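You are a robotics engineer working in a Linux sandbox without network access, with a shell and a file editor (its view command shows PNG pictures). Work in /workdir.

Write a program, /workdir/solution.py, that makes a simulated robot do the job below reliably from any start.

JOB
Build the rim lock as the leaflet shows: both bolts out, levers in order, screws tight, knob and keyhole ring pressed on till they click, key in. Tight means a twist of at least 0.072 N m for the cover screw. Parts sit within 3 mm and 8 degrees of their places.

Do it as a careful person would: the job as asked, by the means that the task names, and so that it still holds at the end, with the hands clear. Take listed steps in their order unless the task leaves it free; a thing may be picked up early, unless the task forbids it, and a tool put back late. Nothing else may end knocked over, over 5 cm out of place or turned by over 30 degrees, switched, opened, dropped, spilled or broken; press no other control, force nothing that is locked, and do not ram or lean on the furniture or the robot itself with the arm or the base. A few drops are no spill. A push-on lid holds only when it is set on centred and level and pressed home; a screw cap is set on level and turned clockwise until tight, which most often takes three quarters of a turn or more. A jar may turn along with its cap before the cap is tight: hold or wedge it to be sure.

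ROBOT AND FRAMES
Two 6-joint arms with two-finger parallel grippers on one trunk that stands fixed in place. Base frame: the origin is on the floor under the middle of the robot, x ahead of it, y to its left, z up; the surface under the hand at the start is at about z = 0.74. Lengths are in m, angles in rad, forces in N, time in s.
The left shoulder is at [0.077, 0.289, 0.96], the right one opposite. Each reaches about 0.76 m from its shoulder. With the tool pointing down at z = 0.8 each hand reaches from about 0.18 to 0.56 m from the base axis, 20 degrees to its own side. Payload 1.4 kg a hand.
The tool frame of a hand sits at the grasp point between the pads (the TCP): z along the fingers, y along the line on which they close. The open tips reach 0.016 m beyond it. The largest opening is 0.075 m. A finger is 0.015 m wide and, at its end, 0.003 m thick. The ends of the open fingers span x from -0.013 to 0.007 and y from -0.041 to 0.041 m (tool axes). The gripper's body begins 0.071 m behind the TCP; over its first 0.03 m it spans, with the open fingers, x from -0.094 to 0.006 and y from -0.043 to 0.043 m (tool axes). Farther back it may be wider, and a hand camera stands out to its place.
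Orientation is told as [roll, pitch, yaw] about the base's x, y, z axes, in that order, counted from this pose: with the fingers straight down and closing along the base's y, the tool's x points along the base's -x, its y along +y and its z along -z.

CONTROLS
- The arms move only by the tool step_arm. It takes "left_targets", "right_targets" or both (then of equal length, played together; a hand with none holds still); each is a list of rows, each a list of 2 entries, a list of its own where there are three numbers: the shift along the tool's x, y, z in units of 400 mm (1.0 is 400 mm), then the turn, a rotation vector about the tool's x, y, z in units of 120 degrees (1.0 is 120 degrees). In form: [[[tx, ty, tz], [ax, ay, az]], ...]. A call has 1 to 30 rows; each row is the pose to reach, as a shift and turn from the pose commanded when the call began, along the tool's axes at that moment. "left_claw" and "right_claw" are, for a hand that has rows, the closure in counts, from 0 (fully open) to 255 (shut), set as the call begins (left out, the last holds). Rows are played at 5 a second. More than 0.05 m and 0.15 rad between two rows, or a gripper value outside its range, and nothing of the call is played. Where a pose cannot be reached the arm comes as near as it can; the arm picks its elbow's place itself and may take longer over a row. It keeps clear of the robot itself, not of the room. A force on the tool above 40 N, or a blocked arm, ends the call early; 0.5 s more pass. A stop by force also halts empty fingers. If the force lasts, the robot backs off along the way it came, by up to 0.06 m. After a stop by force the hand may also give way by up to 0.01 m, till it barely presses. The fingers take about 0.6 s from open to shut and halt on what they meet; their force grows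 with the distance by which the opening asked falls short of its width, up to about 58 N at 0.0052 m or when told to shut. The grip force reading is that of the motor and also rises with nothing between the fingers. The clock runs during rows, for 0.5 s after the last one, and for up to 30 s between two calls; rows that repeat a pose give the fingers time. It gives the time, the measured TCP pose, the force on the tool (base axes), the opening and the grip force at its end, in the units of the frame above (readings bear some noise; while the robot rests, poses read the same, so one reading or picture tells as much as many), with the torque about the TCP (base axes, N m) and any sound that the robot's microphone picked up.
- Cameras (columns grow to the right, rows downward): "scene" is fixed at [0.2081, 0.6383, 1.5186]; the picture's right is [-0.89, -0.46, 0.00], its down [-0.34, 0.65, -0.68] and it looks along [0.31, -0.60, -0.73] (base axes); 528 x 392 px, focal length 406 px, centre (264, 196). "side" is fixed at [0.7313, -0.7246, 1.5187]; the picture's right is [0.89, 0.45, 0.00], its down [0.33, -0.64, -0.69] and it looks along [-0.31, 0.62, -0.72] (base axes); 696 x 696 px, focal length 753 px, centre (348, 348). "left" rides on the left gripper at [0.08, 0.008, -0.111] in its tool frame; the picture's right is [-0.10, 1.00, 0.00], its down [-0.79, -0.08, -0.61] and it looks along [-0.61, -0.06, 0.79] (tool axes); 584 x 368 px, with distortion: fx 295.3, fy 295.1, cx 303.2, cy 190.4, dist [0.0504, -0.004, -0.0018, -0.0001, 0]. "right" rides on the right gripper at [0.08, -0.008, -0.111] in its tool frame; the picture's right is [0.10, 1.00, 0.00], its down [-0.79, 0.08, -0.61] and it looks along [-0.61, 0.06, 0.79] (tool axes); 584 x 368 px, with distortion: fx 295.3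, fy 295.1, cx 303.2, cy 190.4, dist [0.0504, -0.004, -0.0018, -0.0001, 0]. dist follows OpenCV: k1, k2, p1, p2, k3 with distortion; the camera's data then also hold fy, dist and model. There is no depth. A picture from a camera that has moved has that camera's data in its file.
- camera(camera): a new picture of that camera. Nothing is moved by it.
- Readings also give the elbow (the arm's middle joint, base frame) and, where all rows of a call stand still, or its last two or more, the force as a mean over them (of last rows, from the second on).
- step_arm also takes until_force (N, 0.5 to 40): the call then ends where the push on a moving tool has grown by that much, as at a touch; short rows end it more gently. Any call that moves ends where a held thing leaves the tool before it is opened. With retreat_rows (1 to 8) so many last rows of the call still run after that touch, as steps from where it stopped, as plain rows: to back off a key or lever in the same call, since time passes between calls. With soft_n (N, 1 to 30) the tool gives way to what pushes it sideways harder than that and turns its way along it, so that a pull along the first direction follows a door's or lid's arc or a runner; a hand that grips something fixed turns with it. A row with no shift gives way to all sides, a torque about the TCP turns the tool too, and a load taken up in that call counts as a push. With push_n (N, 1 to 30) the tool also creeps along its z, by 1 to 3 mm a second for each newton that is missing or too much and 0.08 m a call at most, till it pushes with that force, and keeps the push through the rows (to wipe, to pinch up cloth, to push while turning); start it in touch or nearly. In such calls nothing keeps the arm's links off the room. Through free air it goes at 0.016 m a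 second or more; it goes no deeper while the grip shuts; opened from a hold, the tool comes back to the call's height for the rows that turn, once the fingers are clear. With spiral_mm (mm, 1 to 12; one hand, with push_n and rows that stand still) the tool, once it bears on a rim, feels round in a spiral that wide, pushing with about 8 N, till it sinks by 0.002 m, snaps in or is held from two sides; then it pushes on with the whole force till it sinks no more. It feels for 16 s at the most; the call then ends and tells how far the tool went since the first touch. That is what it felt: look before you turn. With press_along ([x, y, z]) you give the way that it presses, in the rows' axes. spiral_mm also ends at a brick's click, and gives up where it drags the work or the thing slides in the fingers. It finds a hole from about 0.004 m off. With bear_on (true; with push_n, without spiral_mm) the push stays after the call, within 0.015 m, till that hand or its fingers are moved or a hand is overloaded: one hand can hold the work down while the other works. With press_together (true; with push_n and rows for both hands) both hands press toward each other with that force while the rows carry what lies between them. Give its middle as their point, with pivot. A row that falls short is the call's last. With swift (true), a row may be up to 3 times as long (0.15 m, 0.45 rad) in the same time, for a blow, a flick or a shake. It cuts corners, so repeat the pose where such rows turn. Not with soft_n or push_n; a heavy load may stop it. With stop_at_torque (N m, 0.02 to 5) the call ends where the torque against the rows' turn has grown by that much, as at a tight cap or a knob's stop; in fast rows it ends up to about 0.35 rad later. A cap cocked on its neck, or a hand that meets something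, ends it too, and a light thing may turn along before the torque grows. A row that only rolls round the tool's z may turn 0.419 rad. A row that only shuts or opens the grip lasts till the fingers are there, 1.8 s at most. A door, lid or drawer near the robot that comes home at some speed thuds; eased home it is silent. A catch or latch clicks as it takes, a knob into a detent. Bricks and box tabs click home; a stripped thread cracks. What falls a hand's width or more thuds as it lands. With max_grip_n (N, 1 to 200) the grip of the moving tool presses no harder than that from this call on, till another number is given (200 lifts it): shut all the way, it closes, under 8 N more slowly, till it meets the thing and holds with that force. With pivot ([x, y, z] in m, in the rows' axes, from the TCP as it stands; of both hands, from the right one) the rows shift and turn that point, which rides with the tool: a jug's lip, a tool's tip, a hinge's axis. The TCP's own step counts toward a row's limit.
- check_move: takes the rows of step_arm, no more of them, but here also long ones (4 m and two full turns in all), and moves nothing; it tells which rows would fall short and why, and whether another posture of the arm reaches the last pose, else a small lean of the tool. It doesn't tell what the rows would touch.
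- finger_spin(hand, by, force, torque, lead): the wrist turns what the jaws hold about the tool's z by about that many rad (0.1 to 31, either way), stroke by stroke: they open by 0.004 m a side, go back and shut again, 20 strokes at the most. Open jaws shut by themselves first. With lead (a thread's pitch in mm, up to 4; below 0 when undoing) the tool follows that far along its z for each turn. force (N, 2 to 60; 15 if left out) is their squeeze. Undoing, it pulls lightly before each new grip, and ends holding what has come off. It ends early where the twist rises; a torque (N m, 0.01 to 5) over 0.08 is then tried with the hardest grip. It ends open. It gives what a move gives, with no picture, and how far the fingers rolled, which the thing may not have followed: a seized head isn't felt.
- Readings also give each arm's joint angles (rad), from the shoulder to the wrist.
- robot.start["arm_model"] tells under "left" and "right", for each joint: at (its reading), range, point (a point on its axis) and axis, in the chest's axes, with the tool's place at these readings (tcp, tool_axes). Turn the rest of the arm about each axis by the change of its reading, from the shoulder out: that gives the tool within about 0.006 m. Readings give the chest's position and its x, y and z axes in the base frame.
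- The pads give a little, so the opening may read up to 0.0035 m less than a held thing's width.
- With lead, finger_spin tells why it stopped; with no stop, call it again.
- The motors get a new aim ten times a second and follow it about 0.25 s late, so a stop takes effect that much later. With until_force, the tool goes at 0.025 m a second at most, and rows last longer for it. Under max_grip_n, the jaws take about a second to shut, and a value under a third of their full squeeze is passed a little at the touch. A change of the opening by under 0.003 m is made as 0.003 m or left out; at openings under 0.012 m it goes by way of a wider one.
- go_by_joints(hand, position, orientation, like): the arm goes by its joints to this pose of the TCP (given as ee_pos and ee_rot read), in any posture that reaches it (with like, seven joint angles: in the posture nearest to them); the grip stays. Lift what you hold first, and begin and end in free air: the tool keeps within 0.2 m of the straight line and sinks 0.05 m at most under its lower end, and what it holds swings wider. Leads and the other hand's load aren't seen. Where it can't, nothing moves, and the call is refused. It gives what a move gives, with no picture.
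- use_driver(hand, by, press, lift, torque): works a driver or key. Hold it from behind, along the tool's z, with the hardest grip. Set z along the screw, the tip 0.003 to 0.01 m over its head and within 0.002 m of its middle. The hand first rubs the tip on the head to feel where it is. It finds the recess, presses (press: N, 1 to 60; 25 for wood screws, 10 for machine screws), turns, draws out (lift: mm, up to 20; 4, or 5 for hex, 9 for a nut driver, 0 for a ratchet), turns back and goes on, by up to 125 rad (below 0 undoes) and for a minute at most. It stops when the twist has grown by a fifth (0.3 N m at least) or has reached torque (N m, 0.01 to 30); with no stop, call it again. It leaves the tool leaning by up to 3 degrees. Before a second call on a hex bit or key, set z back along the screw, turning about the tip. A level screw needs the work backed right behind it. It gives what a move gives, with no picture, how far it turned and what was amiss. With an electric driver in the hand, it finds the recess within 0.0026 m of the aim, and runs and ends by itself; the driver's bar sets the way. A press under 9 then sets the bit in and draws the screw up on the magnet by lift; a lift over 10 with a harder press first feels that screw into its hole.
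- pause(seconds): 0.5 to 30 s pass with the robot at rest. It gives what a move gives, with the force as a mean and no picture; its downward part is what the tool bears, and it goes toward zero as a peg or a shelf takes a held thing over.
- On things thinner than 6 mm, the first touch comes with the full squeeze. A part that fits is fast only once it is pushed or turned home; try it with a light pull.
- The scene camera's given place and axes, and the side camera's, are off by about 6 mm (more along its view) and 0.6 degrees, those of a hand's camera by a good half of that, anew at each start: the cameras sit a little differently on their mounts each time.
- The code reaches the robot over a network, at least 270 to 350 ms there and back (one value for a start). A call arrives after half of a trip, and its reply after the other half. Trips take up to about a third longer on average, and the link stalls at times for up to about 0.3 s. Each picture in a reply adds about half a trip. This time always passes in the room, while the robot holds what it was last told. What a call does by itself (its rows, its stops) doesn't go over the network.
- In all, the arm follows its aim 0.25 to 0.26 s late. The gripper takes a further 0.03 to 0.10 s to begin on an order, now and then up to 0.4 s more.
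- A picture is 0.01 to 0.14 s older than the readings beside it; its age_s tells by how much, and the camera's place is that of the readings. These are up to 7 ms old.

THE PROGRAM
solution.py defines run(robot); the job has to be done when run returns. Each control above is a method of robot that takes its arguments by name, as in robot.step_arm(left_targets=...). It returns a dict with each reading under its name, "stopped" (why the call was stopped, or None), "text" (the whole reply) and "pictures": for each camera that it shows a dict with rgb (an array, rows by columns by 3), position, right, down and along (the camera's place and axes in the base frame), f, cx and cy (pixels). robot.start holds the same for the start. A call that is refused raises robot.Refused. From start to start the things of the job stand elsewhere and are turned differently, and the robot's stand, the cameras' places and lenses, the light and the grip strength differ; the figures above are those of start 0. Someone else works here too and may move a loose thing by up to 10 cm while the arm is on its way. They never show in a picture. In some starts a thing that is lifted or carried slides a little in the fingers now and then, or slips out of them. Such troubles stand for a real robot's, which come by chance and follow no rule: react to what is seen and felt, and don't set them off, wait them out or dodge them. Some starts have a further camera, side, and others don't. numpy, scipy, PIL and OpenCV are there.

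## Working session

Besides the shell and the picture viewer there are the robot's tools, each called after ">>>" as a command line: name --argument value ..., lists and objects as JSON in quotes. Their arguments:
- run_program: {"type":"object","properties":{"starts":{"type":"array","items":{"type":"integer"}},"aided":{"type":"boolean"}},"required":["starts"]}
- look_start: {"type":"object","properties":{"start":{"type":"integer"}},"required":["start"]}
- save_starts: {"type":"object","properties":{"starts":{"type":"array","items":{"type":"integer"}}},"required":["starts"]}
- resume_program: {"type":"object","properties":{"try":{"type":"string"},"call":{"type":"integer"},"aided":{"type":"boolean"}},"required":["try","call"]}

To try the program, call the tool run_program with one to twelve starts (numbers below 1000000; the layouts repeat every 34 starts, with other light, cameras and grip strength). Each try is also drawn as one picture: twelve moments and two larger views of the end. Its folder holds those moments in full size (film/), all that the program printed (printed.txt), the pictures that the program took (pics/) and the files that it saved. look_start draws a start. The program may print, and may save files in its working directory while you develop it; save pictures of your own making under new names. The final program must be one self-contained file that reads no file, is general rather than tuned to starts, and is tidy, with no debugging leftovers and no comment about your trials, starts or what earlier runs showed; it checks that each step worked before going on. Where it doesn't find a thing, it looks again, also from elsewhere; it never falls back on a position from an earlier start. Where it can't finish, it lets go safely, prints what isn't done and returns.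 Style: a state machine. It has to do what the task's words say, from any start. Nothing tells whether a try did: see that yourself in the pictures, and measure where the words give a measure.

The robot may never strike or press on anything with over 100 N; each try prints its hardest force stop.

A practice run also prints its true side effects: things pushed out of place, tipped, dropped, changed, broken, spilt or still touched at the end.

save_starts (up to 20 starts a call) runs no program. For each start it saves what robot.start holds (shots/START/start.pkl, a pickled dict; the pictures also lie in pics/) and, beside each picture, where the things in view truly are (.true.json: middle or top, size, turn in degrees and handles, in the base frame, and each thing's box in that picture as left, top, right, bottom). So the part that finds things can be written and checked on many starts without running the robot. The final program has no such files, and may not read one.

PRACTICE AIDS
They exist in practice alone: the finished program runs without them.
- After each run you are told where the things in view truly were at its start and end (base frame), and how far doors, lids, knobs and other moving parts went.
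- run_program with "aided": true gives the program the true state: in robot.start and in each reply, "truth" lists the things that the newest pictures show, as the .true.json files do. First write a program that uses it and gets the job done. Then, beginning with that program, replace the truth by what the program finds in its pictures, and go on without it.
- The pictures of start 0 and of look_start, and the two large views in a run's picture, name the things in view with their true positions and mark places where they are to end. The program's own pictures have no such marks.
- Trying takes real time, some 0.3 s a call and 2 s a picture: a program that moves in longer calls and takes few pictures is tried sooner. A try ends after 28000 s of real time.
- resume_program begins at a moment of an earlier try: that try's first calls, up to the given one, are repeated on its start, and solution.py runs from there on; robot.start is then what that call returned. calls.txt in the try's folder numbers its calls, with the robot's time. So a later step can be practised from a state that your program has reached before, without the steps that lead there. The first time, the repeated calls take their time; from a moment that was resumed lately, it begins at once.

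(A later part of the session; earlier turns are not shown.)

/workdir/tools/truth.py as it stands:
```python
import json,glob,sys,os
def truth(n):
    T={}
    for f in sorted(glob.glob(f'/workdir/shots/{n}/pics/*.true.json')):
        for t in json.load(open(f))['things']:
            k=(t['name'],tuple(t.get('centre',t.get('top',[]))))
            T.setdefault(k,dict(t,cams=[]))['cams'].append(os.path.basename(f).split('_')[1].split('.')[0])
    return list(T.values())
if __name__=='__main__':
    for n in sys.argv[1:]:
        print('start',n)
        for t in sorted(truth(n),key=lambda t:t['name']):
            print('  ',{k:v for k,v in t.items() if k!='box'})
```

```bash
cd /workdir; cat src/g_parts.py src/h_calib.py src/i_bench.py
```

```text
# ---------------------------------------------------------------- the parts and how to hold them

PAD = np.array([(x, 0, z) for z in np.arange(16, -12, -0.25) for x in np.arange(-27, 5.2, 0.25)
                if x >= -6.8 - (16 - z) * 0.735])
TILTS = steps(52.5, 7.5)
SPINS = [flat(0, 0, 0, yaw) for yaw in range(0, 360, 15)]


@dataclass
class Grip:
    tool: np.ndarray    # the tool's pose in the part's frame
    width: float
    cost: float
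    final: bool         # the part can be put home in this grip


def pinches(point, across, width, beyond, cost=0.0, final=True, down=-Z, tilts=TILTS, leans=(0,)):
    """Grips that close along `across` on a point, with the fingertips that far beyond it."""
    grips = []
    for tilt in tilts:
        r = turn(Y, tilt)
        depths = PAD @ r[2]
        spot = PAD[np.abs(depths - depths.max() + beyond) < 0.2].mean(0)
        for y, lean in itertools.product((across, -across), leans):
            axes = np.c_[np.cross(y, down), y, down] @ turn(X, lean)
            deeper = axes[:, 2] * width / 2 * abs(np.sin(np.radians(lean)))
            grips.append(Grip(pose(point + deeper - axes @ r @ spot, axes @ r), width,
                              cost + (lean / 8) ** 2, final and not lean))
    return grips


def round_about(point, width, beyond, yaws, cost=0.0):
    return [grip for yaw in yaws for grip in pinches(point, turn(Z, yaw) @ X, width, beyond, cost)]


def lying(shape, rotation=np.eye(3), height=0.0):
    """The pose in which a shape, so turned, rests with its middle over the origin."""
    corners = np.vstack(shape.corners) @ rotation.T
    low, high = corners.min(0), corners.max(0)
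    return pose((*-(low + high)[:2] / 2, height - low[2]), rotation)


@dataclass(eq=False)
class Thing:
    """Something on the bench, and how to know it in a picture."""
    name: str
    shape: Shape
    colour: str
    rests: list = None          # poses in which it may lie, the likeliest first
    mark: Shape = None          # the piece of it that has the colour, if not all
    ground: str = "table"       # what is seen round that piece; None for anything else
    cue: str = "shade"
    rock: float = 0.0           # mm and degrees by which it may lie off its resting pose
    twins: list = None          # turns that leave it as it was
    where: np.ndarray = None

    def __post_init__(self):
        self.rests = self.rests or [lying(self.shape)]
        self.twins = np.array(self.twins or [pose()])

    @property
    def middle(self):
        return apply(self.where, self.shape.centre)

    @property
    def looseness(self):
        """The spread of its pose, in base axes, about a fair guess of where it lies."""
        return sigmas((5, 5, self.rock or 0.3), (self.rock or 0.2, self.rock or 0.2, 8))

    def at_rest(self, where):
        """The resting pose that is nearest to a fitted one."""
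        if self.rock:
            return where
        rest = min(self.rests, key=lambda r: np.linalg.norm((r[2] - where[2] + (0, 0, 0, TABLE)) * (50, 50, 50, 1)))
        turned = where[:3, :3] @ rest[:3, :3].T
        place = flat(0, 0, TABLE, heading(turned[:2, 0] + turned[1::-1, 1] * (1, -1))) @ rest
        return shifted(place, (apply(where, self.shape.centre) - apply(place, self.shape.centre)) * (1, 1, 0))

    def is_round(self, where):
        return len(self.twins) == len(SPINS) and abs(where[2, 2]) > 0.9


@dataclass(eq=False)
class Part(Thing):
    """A piece of the lock, and how it goes in."""
    home: np.ndarray = None     # its pose in the case's frame
    entry: float = 0.0          # how far above its home it begins to be guided
    drop: float = 1.0           # how far above its home it may be let go
    grips: list = None
    finish: str = None          # "screw" or "press", if it has to be made fast
    dismissed: list = field(default_factory=list)
    failed_grips: list = field(default_factory=list)
    fitted: bool = False

    def shunned(self, tools):
        """An extra cost on the grips that are like one that has failed."""
        return sum(np.exp(((tools[:, :3, :3] * t[:3, :3]).sum((1, 2)) - 3) * 4) for t in self.failed_grips)


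def fixtures():
    return (Thing("case", CASE, "dark", [pose()], mark=Shape(box(-75, 75, -56, 56, 8, RIM)), ground="warm"),
            Thing("lever rack", RACK, "warm"), Thing("spindle stand", STAND, "warm"))


def works():
    """The parts that go into the case, in the leaflet's order."""
    yield Part("deadbolt", DEADBOLT, "warm", home=pose((*PIVOT, FLOOR)), entry=19,
               grips=pinches((78, 0, 9), Y, 24, 3) + pinches((101, 0, 10), Y, 24, 2, 1)
               + pinches((88.5, 0, 10), X, 36.1, 4, 0.3))
    tail = Shape(Prism(arc(0, 0, 9.5, 98, 262) + [(31, -13.8), (31, 10), (20.3, 12.3)], 0, 3))
    by_edges = pinches((42, 0, 1.5), Y, 28, 2.7, leans=steps(15, 5))
    for k, colour in enumerate(("red", "yellow", "green", "blue", "white")):
        yield Part(f"{colour} lever", LEVER, colour, [lying(LEVER, height=14), lying(LEVER)], tail, None,
                   home=pose((*PIVOT, 15 + 3 * k)), entry=16 - 3 * k, drop=1.5,
                   grips=by_edges + pinches((42, 0, 1.5), Y, 28, 1.5, 0.5))
    yield Part("latch", LATCH, "warm", home=pose((-56, LATCH_LINE, FLOOR)), entry=19,
               grips=pinches((66, 0, 1.8), Y, 10, 1.8, 0.5) + pinches((127.5, 7, 11), X, 34, 2.5, 0.5)
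               + pinches((119, 0, 9), Y, 20, 4, final=False))
    yield Part("follower", FOLLOWER, "warm", home=flat(*HUB, FLOOR, -90), entry=9,
               grips=round_about((0, 0, 15.3), 17.8, 2.7, range(0, 180, 15), 0.4)
               + round_about((0, 0, 13), 17.8, 4, range(60, 121, 15)))
    yield Part("spring", SPRING, "steel", [lying(SPRING, turn(Y, 90), 0.4)], cue="tint",
               twins=[pose(), pose(r=turn(X, 180))], home=pose((40.3, LATCH_LINE, 21.5), turn(Y, 90)), entry=12.5, drop=2.5,
               grips=pinches((0, 0, 0), Y, 12, 3.5, down=X) + pinches((0, 0, 0), Z, 27, 3.5, 1, False, down=X))


def trim():
    """The cover and what goes onto it, in the leaflet's order."""
    yield Part("cover", COVER, "dark", [lying(COVER, height=8)], rock=12, home=pose((0, 0, RIM)), entry=4.3,
               grips=[grip for off in steps(45, 15) for grip in round_about((*HUB, 9), 23.8, 5, [22 + off], (off / 35) ** 2)])
    level = turn(X, 79.5) @ -Z
    by_head = (pinches((0, 0, 15.9), X, 8.8, 3.5, tilts=[0]) + pinches((0, 0, 15.9), X, 8.8, 4, 1, down=level)
               + pinches((0, 0, 6.5), X, 4.9, 2.7, 0.5, False, down=level)
               + pinches((0, 0, 8.9), Z, 17.8, 3.3, 2, False, down=Y))
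    for name, hole in zip(("first", "second"), SCREW_HOLES):
        yield Part(f"{name} screw", SCREW, "steel", [lying(SCREW, turn(X, -79.5))], cue="tint", twins=SPINS,
                   home=pose((*hole, LID - 14)), entry=14, drop=10, grips=by_head, finish="screw")
    yield Part("spindle", SPINDLE, "steel", twins=SPINS[::6], home=flat(*HUB, FLOOR), entry=33.5,
               grips=round_about((0, 0, 47), 7.7, 7, range(0, 90, 15)))
    yield Part("rose", ROSE, "warm", twins=SPINS, home=pose((*HUB, LID)), entry=11.5, grips=pinches((0, 0, 1.2), X, 46, 1.2))
    yield Part("keyhole ring", RING, "warm", twins=SPINS, home=pose((*RING_SEAT, LID)), entry=4.2,
               grips=pinches((0, 0, 5.5), X, 32, 3.5), finish="press")
    yield Part("knob", KNOB, "white", twins=SPINS, home=pose((*HUB, 45.5)), entry=20.5,
               grips=pinches((0, 0, 32.3), X, 48.8, 10), finish="press")
    level = turn(X, 97) @ -Z
    yield Part("key", KEY, "steel", [lying(KEY, turn(X, -97))], cue="tint", home=pose((*KEYHOLE, FLOOR)), entry=26,
               grips=pinches((0, 0, 38), X, 6, 4, 0, False, down=level, leans=steps(30, 10))
               + pinches((0, 0, 76), Y, 3.6, 13) + pinches((0, 0, 73.5), X, 32, 7, 0.5))


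# ---------------------------------------------------------------- calibration against the things on the bench

class Sighting:
    """A thing's pose relative to the camera, as one picture has it."""
    UNMODELLED = sigmas(0.4, 0.4)

    def __init__(self, match, thing, found):
        self.view, self.thing, self.score = match.views[0], thing, match.score(found)
        self.seen = inv(self.view.camera) @ found
        by_size = np.r_[(apply(found, thing.shape.centre) - self.view.eye) * 0.5 / thing.shape.radius, 0, 0, 0]
        self.weight = np.linalg.inv(2 * match.covariance + np.diag(self.UNMODELLED ** 2) + np.outer(by_size, by_size))

    def miss(self, errors):
        camera = self.view.arm.camera(self.view.reading, errors)
        return twist_between(self.thing.where, camera @ self.seen, self.thing.shape.centre)


def first_sighting(case, view):
    """Sights the case from a camera whose own pose is known only roughly."""
    fits = []
    for _, place in likely_places(case, pose(), [view], [], 1):
        middle = apply(place, CASE.centre)
        along, distance = unit(middle - view.eye), np.linalg.norm(middle - view.eye)
        across = unit(np.cross(along, view.camera[:3, 1]))
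        frame = pose(middle, np.c_[across, np.cross(along, across), along])
        for flip in (0, 180):
            match = Match([view], CASE)
            found = match.search(place @ flat(0, 0, 0, flip), frame, steps(10, 2), steps(10, 2),
                                 steps(0.081, 0.02) * distance, steps(4, 4), steps(4, 4), steps(4, 2))
            found = match.refine(match.refine(found, frame, sigmas(15, 4)), frame, sigmas(15, 4))
            fits.append(Sighting(match, case, found))
    fits.sort(key=lambda fit: -fit.score)
    return fits[0] if fits and fits[0].score > max(0.28, 1.12 * fits[1].score) else None


def next_sighting(thing, view, others):
    """Sights a thing whose place is known to some millimetres."""
    if view.sees(apply(thing.where, thing.shape.skin[::len(thing.shape.skin) // 40 + 1]), others).mean() < 0.5:
        return None
    match, frame = Match([view], thing.shape, others, thing.cue), pose(apply(thing.where, thing.shape.centre))
    found = match.search(thing.where, frame, steps(7, 1), steps(7, 1), steps(4, 2), [0], [0], steps(1, 1))
    sighting = Sighting(match, thing, match.refine(found, frame, sigmas(6, 1.5)))
    return sighting if sighting.score > 0.33 else None


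def adjust(arms, sightings):
    """Sets the arms' errors and the things' poses so that all sightings agree."""
    things = list(dict.fromkeys(s.thing for s in sightings))
    doubts = [Arm.ERROR_DOUBT] * len(arms) + [thing.looseness * (10, 10, 1, 1, 1, 1) for thing in things]
    doubt = np.concatenate(doubts)
    slots = dict(zip([*arms, *things], np.split(np.arange(len(doubt)), np.cumsum([len(d) for d in doubts]))))
    state = np.concatenate([*[arm.errors for arm in arms], np.zeros(6 * len(things))])
    for thing in things:
        thing.where = thing.at_rest(thing.where)
    for tolerance in (1e4, 100, 20, 8, 8):
        normal, pull = np.diag(doubt ** -2.0), -state / doubt ** 2
        for s in sightings:
            errors, rows = s.view.arm.errors, np.zeros((6, len(doubt)))
            miss = s.miss(errors)
            rows[:, slots[s.thing]] = -np.eye(6)
            for slot, step in zip(slots[s.view.arm], np.diag(Arm.ERROR_DOUBT / 100)):
                rows[:, slot] = (s.miss(errors + step) - miss) / step.sum()
            weight = s.weight / (1 + miss @ s.weight @ miss / tolerance)
            normal += rows.T @ weight @ rows
            pull -= rows.T @ weight @ miss
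        step = np.linalg.solve(normal, pull)
        state += step
        for arm in arms:
            arm.errors = state[slots[arm]].copy()
        for thing in things:
            thing.where = nudged(thing.where, step[slots[thing]], apply(thing.where, thing.shape.centre))


def varied_vantages(arm, spot, count):
    """Poses that look at a spot from postures as unlike one another as can be, in a short round."""
    tools, slants = map(np.concatenate, zip(*[arm.vantages(spot, d) for d in (230, 290, 360, 430)]))
    tools = tools[slants <= max(45, np.median(slants))]
    joints = arm.rough_joints(tools) * (2, 1.5, 1.5, 1, 1.5, 0.6)
    chosen = [np.argmin(arm.effort(tools))]
    while len(chosen) < count:
        chosen.append(np.linalg.norm(joints[:, None] - joints[chosen], axis=2).min(1).argmax())
    return tools[sorted(chosen, key=lambda k: joints[k, 5])]


# ---------------------------------------------------------------- what is known of the bench

class Bench:
    """The things on the bench, where they are, and the pictures that tell so."""
    ROUNDS = (((260, 350), (260, 50), (460, 50), (650, 70), (670, 350), (470, 350)),
              ((250, 470), (230, 190), (380, 200), (560, 200), (730, 210), (590, 470), (400, 480)))

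    def __init__(self, arms):
        self.arms = arms
        self.case, self.rack, self.stand = fixtures()
        self.parts = [*works(), *trim()]
        self.named = {part.name: part for part in self.parts}
        self.views = []
        self.vacated = []
        self.rounds = 0
        self.clutter = None

    def others(self, *things):
        return [(other.shape, other.where) for other in (self.case, self.rack, self.stand, *self.parts)
                if other.where is not None and other not in things]

    def use(self, arm):
        """Gets the other arm out of the way of this one."""
        for other in self.arms:
            if other is not arm:
                other.park()
        return arm

    # ---- surveying

    def look_round(self):
        """Takes pictures of the whole bench, each time from other places than the time before."""
        views = []
        for arm in self.arms:
            self.use(arm).set_opening(WIDEST)
            views += [arm.look_at(np.array([x, arm.sign * y, TABLE]), 340) for x, y in self.ROUNDS[self.rounds % 2]]
        self.rounds += 1
        return views

    def calibrate(self, sightings):
        adjust(self.arms, sightings)
        for view in self.views:
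            view.arm.place(view)

    def settle_case(self, sightings):
        """Calibrates on the largest group of sightings of the case that agree."""
        poses = [sighting.view.camera @ sighting.seen for sighting in sightings]
        agree = np.array([[np.linalg.norm((a - b)[:3, 3]) < 50 and angle_between(a, b) < 15 for b in poses] for a in poses])
        best = np.argmax(agree @ [sighting.score for sighting in sightings])
        self.case.where = poses[best]
        self.calibrate(list(itertools.compress(sightings, agree[best])))

    def survey(self):
        """Finds the case, measures the arms against it, and then finds everything else."""
        self.views += self.look_round()
        for arm in self.arms:
            own = [view for view in self.views if view.arm is arm]
            arm.find_eye([view.picture for view in own[:4]])
            for view in own:
                arm.place(view)
        sightings = list(filter(None, (first_sighting(self.case, view) for view in self.views)))
        if not sightings:
            raise Setback("the lock case was not found")
        self.settle_case(sightings)
        for arm in self.arms[::-1]:
            for tool in varied_vantages(self.use(arm), self.case.middle, 6):
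                arm.travel(tool)
                self.views.append(arm.look())
                sightings += filter(None, [first_sighting(self.case, self.views[-1])])
        self.settle_case(sightings)
        plain = [part for part in self.parts if part.colour != "steel"]
        things = [self.rack, self.stand, *sorted(plain, key=lambda part: -part.shape.radius)]
        for _ in range(2):
            for thing in things:
                self.locate(thing, self.views)
            self.calibrate([sighting for thing in (self.case, *things) if thing.where is not None
                            for view in self.views if (sighting := next_sighting(thing, view, self.others(thing)))])
        for part in sorted(set(self.parts) - set(plain), key=lambda part: (-part.shape.radius, part.name)):
            self.locate(part, self.views)
        self.clutter = Clutter(self.views, self.others())

    def locate(self, thing, views, ghosts=()):
        """Looks for a thing in some pictures, and tells whether it was found."""
        if thing.shape is SPINDLE and self.stand.where is not None:
            thing.where = shifted(self.stand.where, Z * 4)
            return True
        for rest in thing.rests:
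            bottom = TABLE + apply(rest, np.vstack(thing.shape.corners))[:, 2].min()
            known = [(shape, where) for shape, where in [*self.others(thing), *ghosts]
                     if shape is not RACK or bottom < TABLE + 10]
            for likelihood, where, *_ in search(thing, rest, views, known, 5 if thing.cue == "tint" else 2):
                middle = apply(where, thing.shape.centre)
                if likelihood > 0.08 and all(np.linalg.norm(middle - d) > 12 for d in getattr(thing, "dismissed", ())):
                    thing.where = where
                    return True
        thing.where = None
        return False


class Clutter:
    """Where the table bears something that is none of the known things."""
    HEIGHT = 28

    def __init__(self, views, known):
        chart = Chart(views, TABLE + 5, known)
        taken = ndimage.binary_opening(chart.of("table") < -0.5, np.ones((4, 4)))
        self.low, self.distances = chart.low, ndimage.distance_transform_edt(~taken) * Chart.CELL

    def gap(self, points):
        cells = np.clip(np.rint((points[..., :2] - self.low) / Chart.CELL), 0, np.array(self.distances.shape) - 1)
        return np.maximum(self.distances[tuple(np.moveaxis(cells.astype(int), -1, 0))],
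                          points[..., 2] - TABLE - self.HEIGHT)
```

```bash
cd /workdir; cat src/j_plan.py; cat /tmp/t.py; cat tools/layouts.py tools/lib.py tools/offline.py
```

```text
# ---------------------------------------------------------------- choosing hands and grips

SLACK, RELEASE = 8.0, 3.5
HAND = hand_points(0)
SPREAD = hand_points(1) - HAND
MARGIN = np.clip(-HAND[:, 2] - 10, 0, 35) / 5


def way_in(tools):
    """The direction from which the open hand comes to a thing that lies on the bench."""
    return unit(Z - 2 * tools[..., :3, 2])


def moved(tools, by):
    tools = tools.copy()
    tools[..., :3, 3] += by
    return tools


def hand_at(tools, openings):
    return apply_each(tools, HAND + SPREAD * np.asarray(openings)[..., None, None])


def gaps(points, things):
    """The least distance of each point from some things."""
    least = np.full(points.shape[:-1], float(Shape.REACH))
    for shape, where in things:
        near = ((points - apply(where, shape.centre)) ** 2).sum(-1) < (shape.radius + Shape.REACH) ** 2
        least[near] = np.minimum(least[near], shape.gap(apply(inv(where), points[near])))
    return least


@dataclass
class Plan:
    """A hand takes a part and puts it home, or sets it down at `stop`, or holds it out there for the other."""
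    cost: float
    arm: Arm
    grip: Grip
    stop: np.ndarray = None
    taker: Arm = None
    taker_grip: Grip = None


class Planner:
    """Weighs all grips of a part by reach and clearance, for each hand and each way to its home."""
    RELAY, HANDOVER = 3.0, 3.5
    MEETING = np.array([330.0, 0.0, TABLE + 190])

    def __init__(self, bench, part):
        self.bench, self.part = bench, part
        self.grips = [Grip(twin @ g.tool, g.width, g.cost, g.final) for twin in part.twins for g in part.grips]
        self.tools, self.widths, self.own, final = (np.array([getattr(g, key) for g in self.grips])
                                                    for key in ("tool", "width", "cost", "final"))
        self.own += part.shunned(self.tools)
        self.others = bench.others(part)
        fingers = hand_at(self.tools, self.widths + SLACK)
        self.own[(part.shape.gap(fingers) - MARGIN).min(1) < 1] = np.inf
        self.home = {arm: np.where(final, self.home_costs(arm, self.tools, self.widths), np.inf)
                     .reshape(len(part.twins), -1).min(0)[np.arange(len(final)) % len(part.grips)]
                     for arm in bench.arms}

    def reach_costs(self, arm, tools, rise):
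        leeway = np.minimum(arm.leeway(tools), arm.leeway(moved(tools, rise)))
        return np.where(leeway > 2, 5 / np.maximum(leeway, 1) + 2.5 * (1 + tools[..., 2, 2]), np.inf)

    def costs(self, arm, tools, openings, rise):
        """The cost of each pose of the hand, which comes to it from `rise` away."""
        costs = self.reach_costs(arm, tools, rise)
        ok = np.isfinite(costs)
        points = hand_at(tools[ok], openings[ok])
        free = ((points[..., 2] - MARGIN).min(1) > TABLE - 0.5) & (leaflet_gap(points, tools[ok, 0, 3]) > 0)
        ok[ok], points = free, points[free]
        rise = np.broadcast_to(rise, (len(tools), 3))[ok, None]
        room = np.min([(gaps(points + share * rise, self.others) - MARGIN).min(1) for share in (0, 0.2, 0.5)], axis=0)
        cluttered = (self.bench.clutter.gap(points) < MARGIN + 1).mean(1)
        costs[ok] += np.where(room > 0, np.maximum(3 - room, 0) ** 2 / 4, np.inf) + 4 * np.sqrt(cluttered)
        return np.where(ok, costs, np.inf)

    def home_costs(self, arm, tools, widths):
        home = shifted(self.bench.case.where @ self.part.home, Z * self.part.drop)
        return self.costs(arm, home @ tools, widths + RELEASE, Z * (self.part.entry + 15))

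    def pick_costs(self, arm, where, among=slice(None)):
        tools = where @ self.tools[among]
        return self.costs(arm, tools, self.widths[among] + SLACK, 45 * way_in(tools)) + self.own[among]

    def handovers(self, arm, among):
        """For each of some grips, the best plan that passes the part on to the other hand."""
        taker = next(other for other in self.bench.arms if other is not arm)
        onward = self.home[taker] + self.own
        takes = spread_out(self.tools, onward, 40)
        attitudes = Rotation.random(700, random_state=0).as_matrix()
        stops = np.array([pose(self.MEETING - r @ self.part.shape.centre, r) for r in attitudes])
        give, take = (self.reach_costs(a, t := stops[:, None] @ self.tools[k], -45 * t[..., :3, 2])
                      + 3 * np.maximum(a.sign * t[..., 1, 2] + 0.4, 0) for a, k in ((arm, among), (taker, takes)))
        plans = []
        for column, g in enumerate(among):
            giver = [(shape, self.tools[g] @ where) for shape, where in hand_shapes(self.widths[g] + SLACK)]
            room = np.min([(gaps(hand_at(self.tools[takes] @ pose(-Z * back), self.widths[takes] + SLACK), giver)
                            - MARGIN).min(1, initial=99) for back in (0, 15)], axis=0)
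            total = give[:, column, None] + take + onward[takes] + np.where(room > 0.5, 2 / np.maximum(room, 0.5), np.inf)
            if np.isfinite(total).any():
                stop, t = np.unravel_index(total.argmin(), total.shape)
                plans.append(Plan(total.min() + self.HANDOVER, arm, self.grips[g], stops[stop], taker, self.grips[takes[t]]))
            else:
                plans.append(Plan(np.inf, arm, self.grips[g]))
        return plans

    def without_stop(self, picks):
        """The best plan in which the part does not touch the bench again."""
        plans = []
        for arm, costs in picks.items():
            g = np.argmin(costs + self.home[arm])
            plans.append(Plan(costs[g] + self.home[arm][g], arm, self.grips[g]))
        return min(plans, key=lambda plan: plan.cost)

    def with_handover(self, picks):
        plans = []
        for arm, costs in picks.items():
            among = spread_out(self.tools, costs, 25)
            for g, plan in zip(among, self.handovers(arm, among)):
                plan.cost += costs[g]
                plans.append(plan)
        return min(plans, key=lambda plan: plan.cost, default=Plan(np.inf, None, None))

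    def free_places(self):
        """Resting poses on the table with room all round."""
        rest = min(self.part.rests, key=lambda r: r[2, 3]) if not self.part.rock else lying(self.part.shape)
        yaws = [0] if self.part.is_round(rest) else range(0, 360, 30)
        places = np.array([flat(x, y, TABLE, yaw + (x + y) % 2 * 15) @ rest for x in range(230, 520, 25)
                           for y in range(-400, 401, 25) for yaw in yaws])
        points = apply_each(places, self.part.shape.skin[::len(self.part.shape.skin) // 60 + 1])
        room = np.minimum(gaps(points, self.others), self.bench.clutter.gap(points)).min(1)
        elsewhere = np.linalg.norm(apply_each(places, self.part.shape.centre[None])[:, 0] - self.part.middle, axis=1)
        return places[(room > 11) & (elsewhere > 0)]

    def with_relay(self, picks, onward):
        """The best plan that sets the part down where a hand can take it better."""
        places = self.free_places()
        places = places[np.random.default_rng(0).permutation(len(places))[:600]]
        firsts = {arm: spread_out(self.tools, costs, 30) for arm, costs in picks.items()}
        seconds = {arm: spread_out(self.tools, costs + self.own, 40) for arm, costs in onward.items()}
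        rough = sum(np.min([(self.reach_costs(arm, places[:, None] @ self.tools[among], 45 * Z) + costs[arm][among])
                            .min(1, initial=np.inf) for arm, among in side.items()], axis=0)
                    for side, costs in ((firsts, picks), (seconds, onward)))
        best = Plan(np.inf, None, None)
        for place in places[np.argsort(rough)[:25]]:
            again = min((self.pick_costs(arm, place, among) + onward[arm][among]).min(initial=np.inf)
                        for arm, among in seconds.items())
            for arm, among in firsts.items():
                falls = np.maximum(TABLE - hand_at(place @ self.tools[among], self.widths[among])[..., 2].min(1), 0)
                tools = moved(place @ self.tools[among], falls[:, None] * Z)
                total = (picks[arm][among] + self.costs(arm, tools, self.widths[among] + SLACK, 45 * Z)
                         + falls / 4 + again + self.RELAY)
                if total.min(initial=np.inf) < best.cost:
                    k = total.argmin()
                    best = Plan(total[k], arm, self.grips[among[k]], shifted(place, falls[k] * Z))
        return best

    def best(self):
        picks = {arm: self.pick_costs(arm, self.part.where) for arm in self.bench.arms}
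        plan = self.without_stop(picks)
        if plan.cost > self.RELAY + 1.5:
            plan = min(plan, self.with_relay(picks, self.home), key=lambda p: p.cost)
        if plan.cost > self.HANDOVER + 3:
            plan = min(plan, self.with_handover(picks), key=lambda p: p.cost)
        if not np.isfinite(plan.cost):
            onward = {}
            for arm in self.bench.arms:
                among = spread_out(self.tools, self.own + 10 * (1 + (self.part.rests[0] @ self.tools)[:, 2, 2]), 25)
                onward[arm] = np.full(len(self.grips), np.inf)
                onward[arm][among] = [p.cost for p in self.handovers(arm, among)]
            plan = self.with_relay(picks, onward)
        if not np.isfinite(plan.cost):
            raise Setback(f"no hand can bring the {self.part.name} home from where it lies")
        return plan


def spread_out(tools, costs, count):
    """Indices of up to so many cheap grips that differ in their attitudes."""
    costs, chosen = costs.copy(), []
    while len(chosen) < count and np.isfinite(costs).any():
        chosen.append(costs.argmin())
        likeness = (tools[:, :3, :3] * tools[chosen[-1], :3, :3]).sum((1, 2))
        costs += np.exp((likeness - 3) * 8)
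        costs[chosen[-1]] = np.inf
    return np.array(chosen, int)
import sys; sys.path.insert(0,'/workdir/tools')
from layouts import *
for n in map(int,sys.argv[1:]):
    B=layout(n); out=[]; t0=time.time()
    for p in B.parts:
        if p.where is not None:
            try:
                pl=Planner(B,p).best(); kind='H' if pl.taker else 'R' if pl.stop is not None else ''
                out.append('%s:%s%s%.1f'%(p.name[:3],pl.arm.side[0],kind,pl.cost))
            except Setback as e: out.append(p.name[:3]+':XXX')
        p.where=B.case.where@p.home
    print(n,' '.join(out),'%.0fs'%(time.time()-t0),flush=True)
from offline import *
CASES=pickle.load(open('/workdir/dev/cases.pkl','rb')); CASES[23]=(520,-95,90); CASES[29]=(450,-140,90)
class NoClutter:
    def gap(self,p): return np.full(p.shape[:-1],99.)
def layout(n):
    r=R(); r.start=pickle.load(open(f'/workdir/shots/{n}/start.pkl','rb')); B=Bench([Arm(r,s) for s in('right','left')]); B.clutter=NoClutter()
    rng=np.random.default_rng(n); T=truth(n); used=[]
    lev=[t for t in T if 'lever' in t['name']]; yaw=lev[0]['yaw']+180
    B.case.where=flat(*CASES[n][:2],TABLE,CASES[n][2])
    for p in B.parts:
        ts=[t for t in T if t['name']==NAMES.get(p.name,p.name.replace(' lever',' lock lever')) and t not in used]
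        if not ts: continue
        t=ts[0]; used.append(t); y=t['yaw']+{'follower':90}.get(p.name,180)
        if p.name in('key','first screw','second screw'): y=rng.uniform(0,360)
        W=flat(0,0,TABLE,y)@p.rests[0]; d=np.array(t['centre'])*1000-apply(W,p.shape.centre)
        p.where=shifted(W,d*(1,1,p.name in('cover','spindle')))
    B.rack.where=shifted(B.named['blue lever'].where,-14*Z); B.stand.where=shifted(B.named['spindle'].where,-4*Z)
    return B
def att(T): 
    z=T[:3,2]; return '%2.0f°'%np.degrees(np.arccos(-z[2]))
import sys,pickle,time,glob,os
sys.path.insert(0,'/workdir/tools')
for _f in sorted(glob.glob('/workdir/src/*.py')): exec(compile(open(_f).read(),_f,'exec'))
from mont import mont
np.set_printoptions(precision=2,suppress=True,linewidth=200)
def draw(v,items,z=3,pad=12,others=(),box=None):
    U=[v.project(apply(T,v.visible_edges(S,T,others)[0])) for S,T in items]; A=np.vstack(U+[v.project(apply(items[0][1],items[0][0].centre[None]))])
    B=A if box is None else np.array(box); a=np.clip(B.min(0)-pad,0,[570,355]).astype(int); b=np.maximum(B.max(0)+pad,a+10).astype(int)
    im=v.rgb[a[1]:b[1],a[0]:b[0]]; im=(255*np.clip(im/max(np.percentile(im,97),1),0,1)**.8).astype(np.uint8)
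    if z>10: z=min(8,z/max(im.shape[:2]))
    im=cv2.resize(im,None,fx=z,fy=z,interpolation=cv2.INTER_CUBIC)
    for u in ((A-a+.5)*z-.5).round().astype(int):
        if 0<=u[0]<im.shape[1] and 0<=u[1]<im.shape[0]: im[u[1],u[0]]=(255,0,0)
    return im
from lib import *
from truth import truth
class R: pass
NAMES={'deadbolt':'brass deadbolt','latch':'bevelled brass bolt','follower':'brass follower','spring':'latch spring','cover':'black lock cover','first screw':'cover screw','second screw':'cover screw','spindle':'square spindle','rose':'brass knob rose','keyhole ring':'brass keyhole ring','knob':'white china knob','key':'long bit key'}
def true_of(n,part):
    nm=NAMES.get(part.name,part.name.replace(' lever',' lock lever'))
    return [np.array(t['centre'])*1000 for t in truth(n%34) if t['name']==nm]
def load(path):
    S,L=pickle.load(open(path+'/log.pkl','rb')); r=R(); r.start=S
    A={s:Arm(r,s) for s in('right','left')}; V=[]
    for s,a in A.items(): a.find_eye([l[1] for l in L if l[0]==s][:4])
    for s,p,rd in L:
        if '012_' in path:
            a=A[s]; q=a.linkage.joints(rd)[0]; a.play_taken=np.clip(a.play_taken+a.swing-q,-a.PLAY,a.PLAY); a.swing=q; rd=nudged(rd,np.r_[0,0,0,Z*a.play_taken],a.linkage.base)
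        v=View(p); v.arm,v.reading,v.shapes=A[s],rd,hand_shapes(75); A[s].place(v); V.append(v)
    return A,V
def load_ba(n):
    A,V=load(f'runs/012_start{n}'); E,W,SS=pickle.load(open(f'runs/012_start{n}/ba.pkl','rb'))
    P={p.name:p for p in [*fixtures(),*works(),*trim()]}
    for s,a in A.items(): a.errors=E[s]
    for v in V: v.arm.place(v); v.materials=materials(v)
    for k,w in W.items(): P[k].where=w
    S=[]
    for i,k,seen,w in SS:
        s=Sighting.__new__(Sighting); s.view,s.thing,s.seen,s.weight=V[i],P[k],seen,w; S.append(s)
    return A,V,P,S
```

View /workdir/start0/pics/000_side.png

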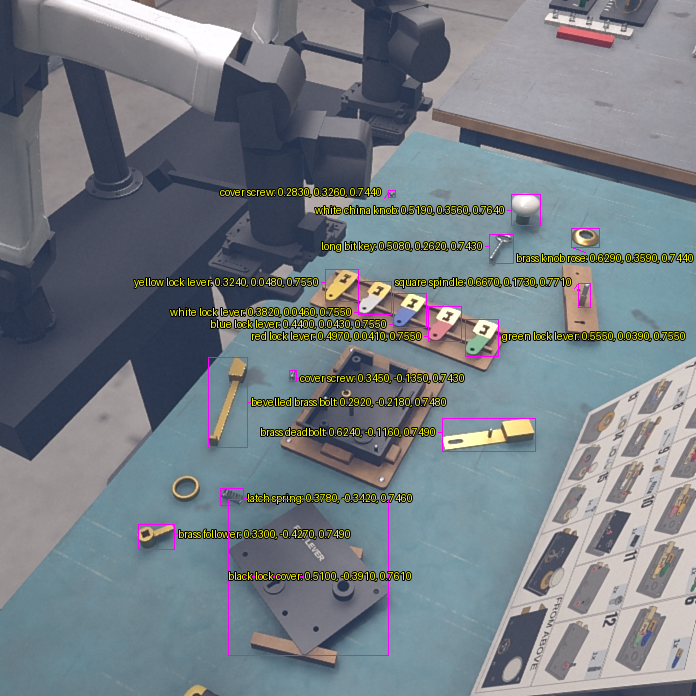

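```bash
cd /workdir; ls runs/012_start0; ls runs/012_start0/pics | head -8; head -12 runs/012_start0/calls.txt | cut -c1-200; tail -3 runs/012_start0/calls.txt | cut -c1-200; df -h /workdir | tail -1; du -sh runs; cat tools/mont.py; ls pics | head; cat tools/truth.py
```

```text
ba.pkl
calls.txt
film
film.png
log.pkl
pics
printed.txt
seen.pkl
solution.py
000_left.json
000_left.png
000_right.json
000_right.png
000_scene.json
000_scene.png
000_side.json
000_side.png
1 1.2 s step_arm
2 2.2 s go_by_joints
3 6.5 s step_arm
4 7.7 s step_arm
5 8.7 s go_by_joints
6 12.1 s step_arm
7 14.1 s step_arm
8 15.4 s pause
9 15.7 s camera
10 19.1 s step_arm
11 20.4 s pause
12 20.7 s camera
91 220.2 s camera
92 228.7 s step_arm
93 229.7 s step_arm
/dev/vda        252G  1.9G   80G   3% /
280M	runs
import cv2, numpy as np
def mont(ims,cols,out='/tmp/a.png',labels=None):
    h=max(i.shape[0] for i in ims); w=max(i.shape[1] for i in ims)
    W=np.zeros((h*((len(ims)+cols-1)//cols),w*cols,3),np.uint8)
    for k,i in enumerate(ims):
        if i.ndim==2: i=np.dstack([i]*3)
        y,x=(k//cols)*h,(k%cols)*w; W[y:y+i.shape[0],x:x+i.shape[1]]=i
        if labels: cv2.putText(W,str(labels[k]),(x+3,y+14),cv2.FONT_HERSHEY_SIMPLEX,0.5,(255,255,0),1)
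    cv2.imwrite(out,W[:,:,::-1])
import json,glob,sys,os
def truth(n):
    T={}
    for f in sorted(glob.glob(f'/workdir/shots/{n}/pics/*.true.json')):
        for t in json.load(open(f))['things']:
            k=(t['name'],tuple(t.get('centre',t.get('top',[]))))
            T.setdefault(k,dict(t,cams=[]))['cams'].append(os.path.basename(f).split('_')[1].split('.')[0])
    return list(T.values())
if __name__=='__main__':
    for n in sys.argv[1:]:
        print('start',n)
        for t in sorted(truth(n),key=lambda t:t['name']):
            print('  ',{k:v for k,v in t.items() if k!='box'})
```

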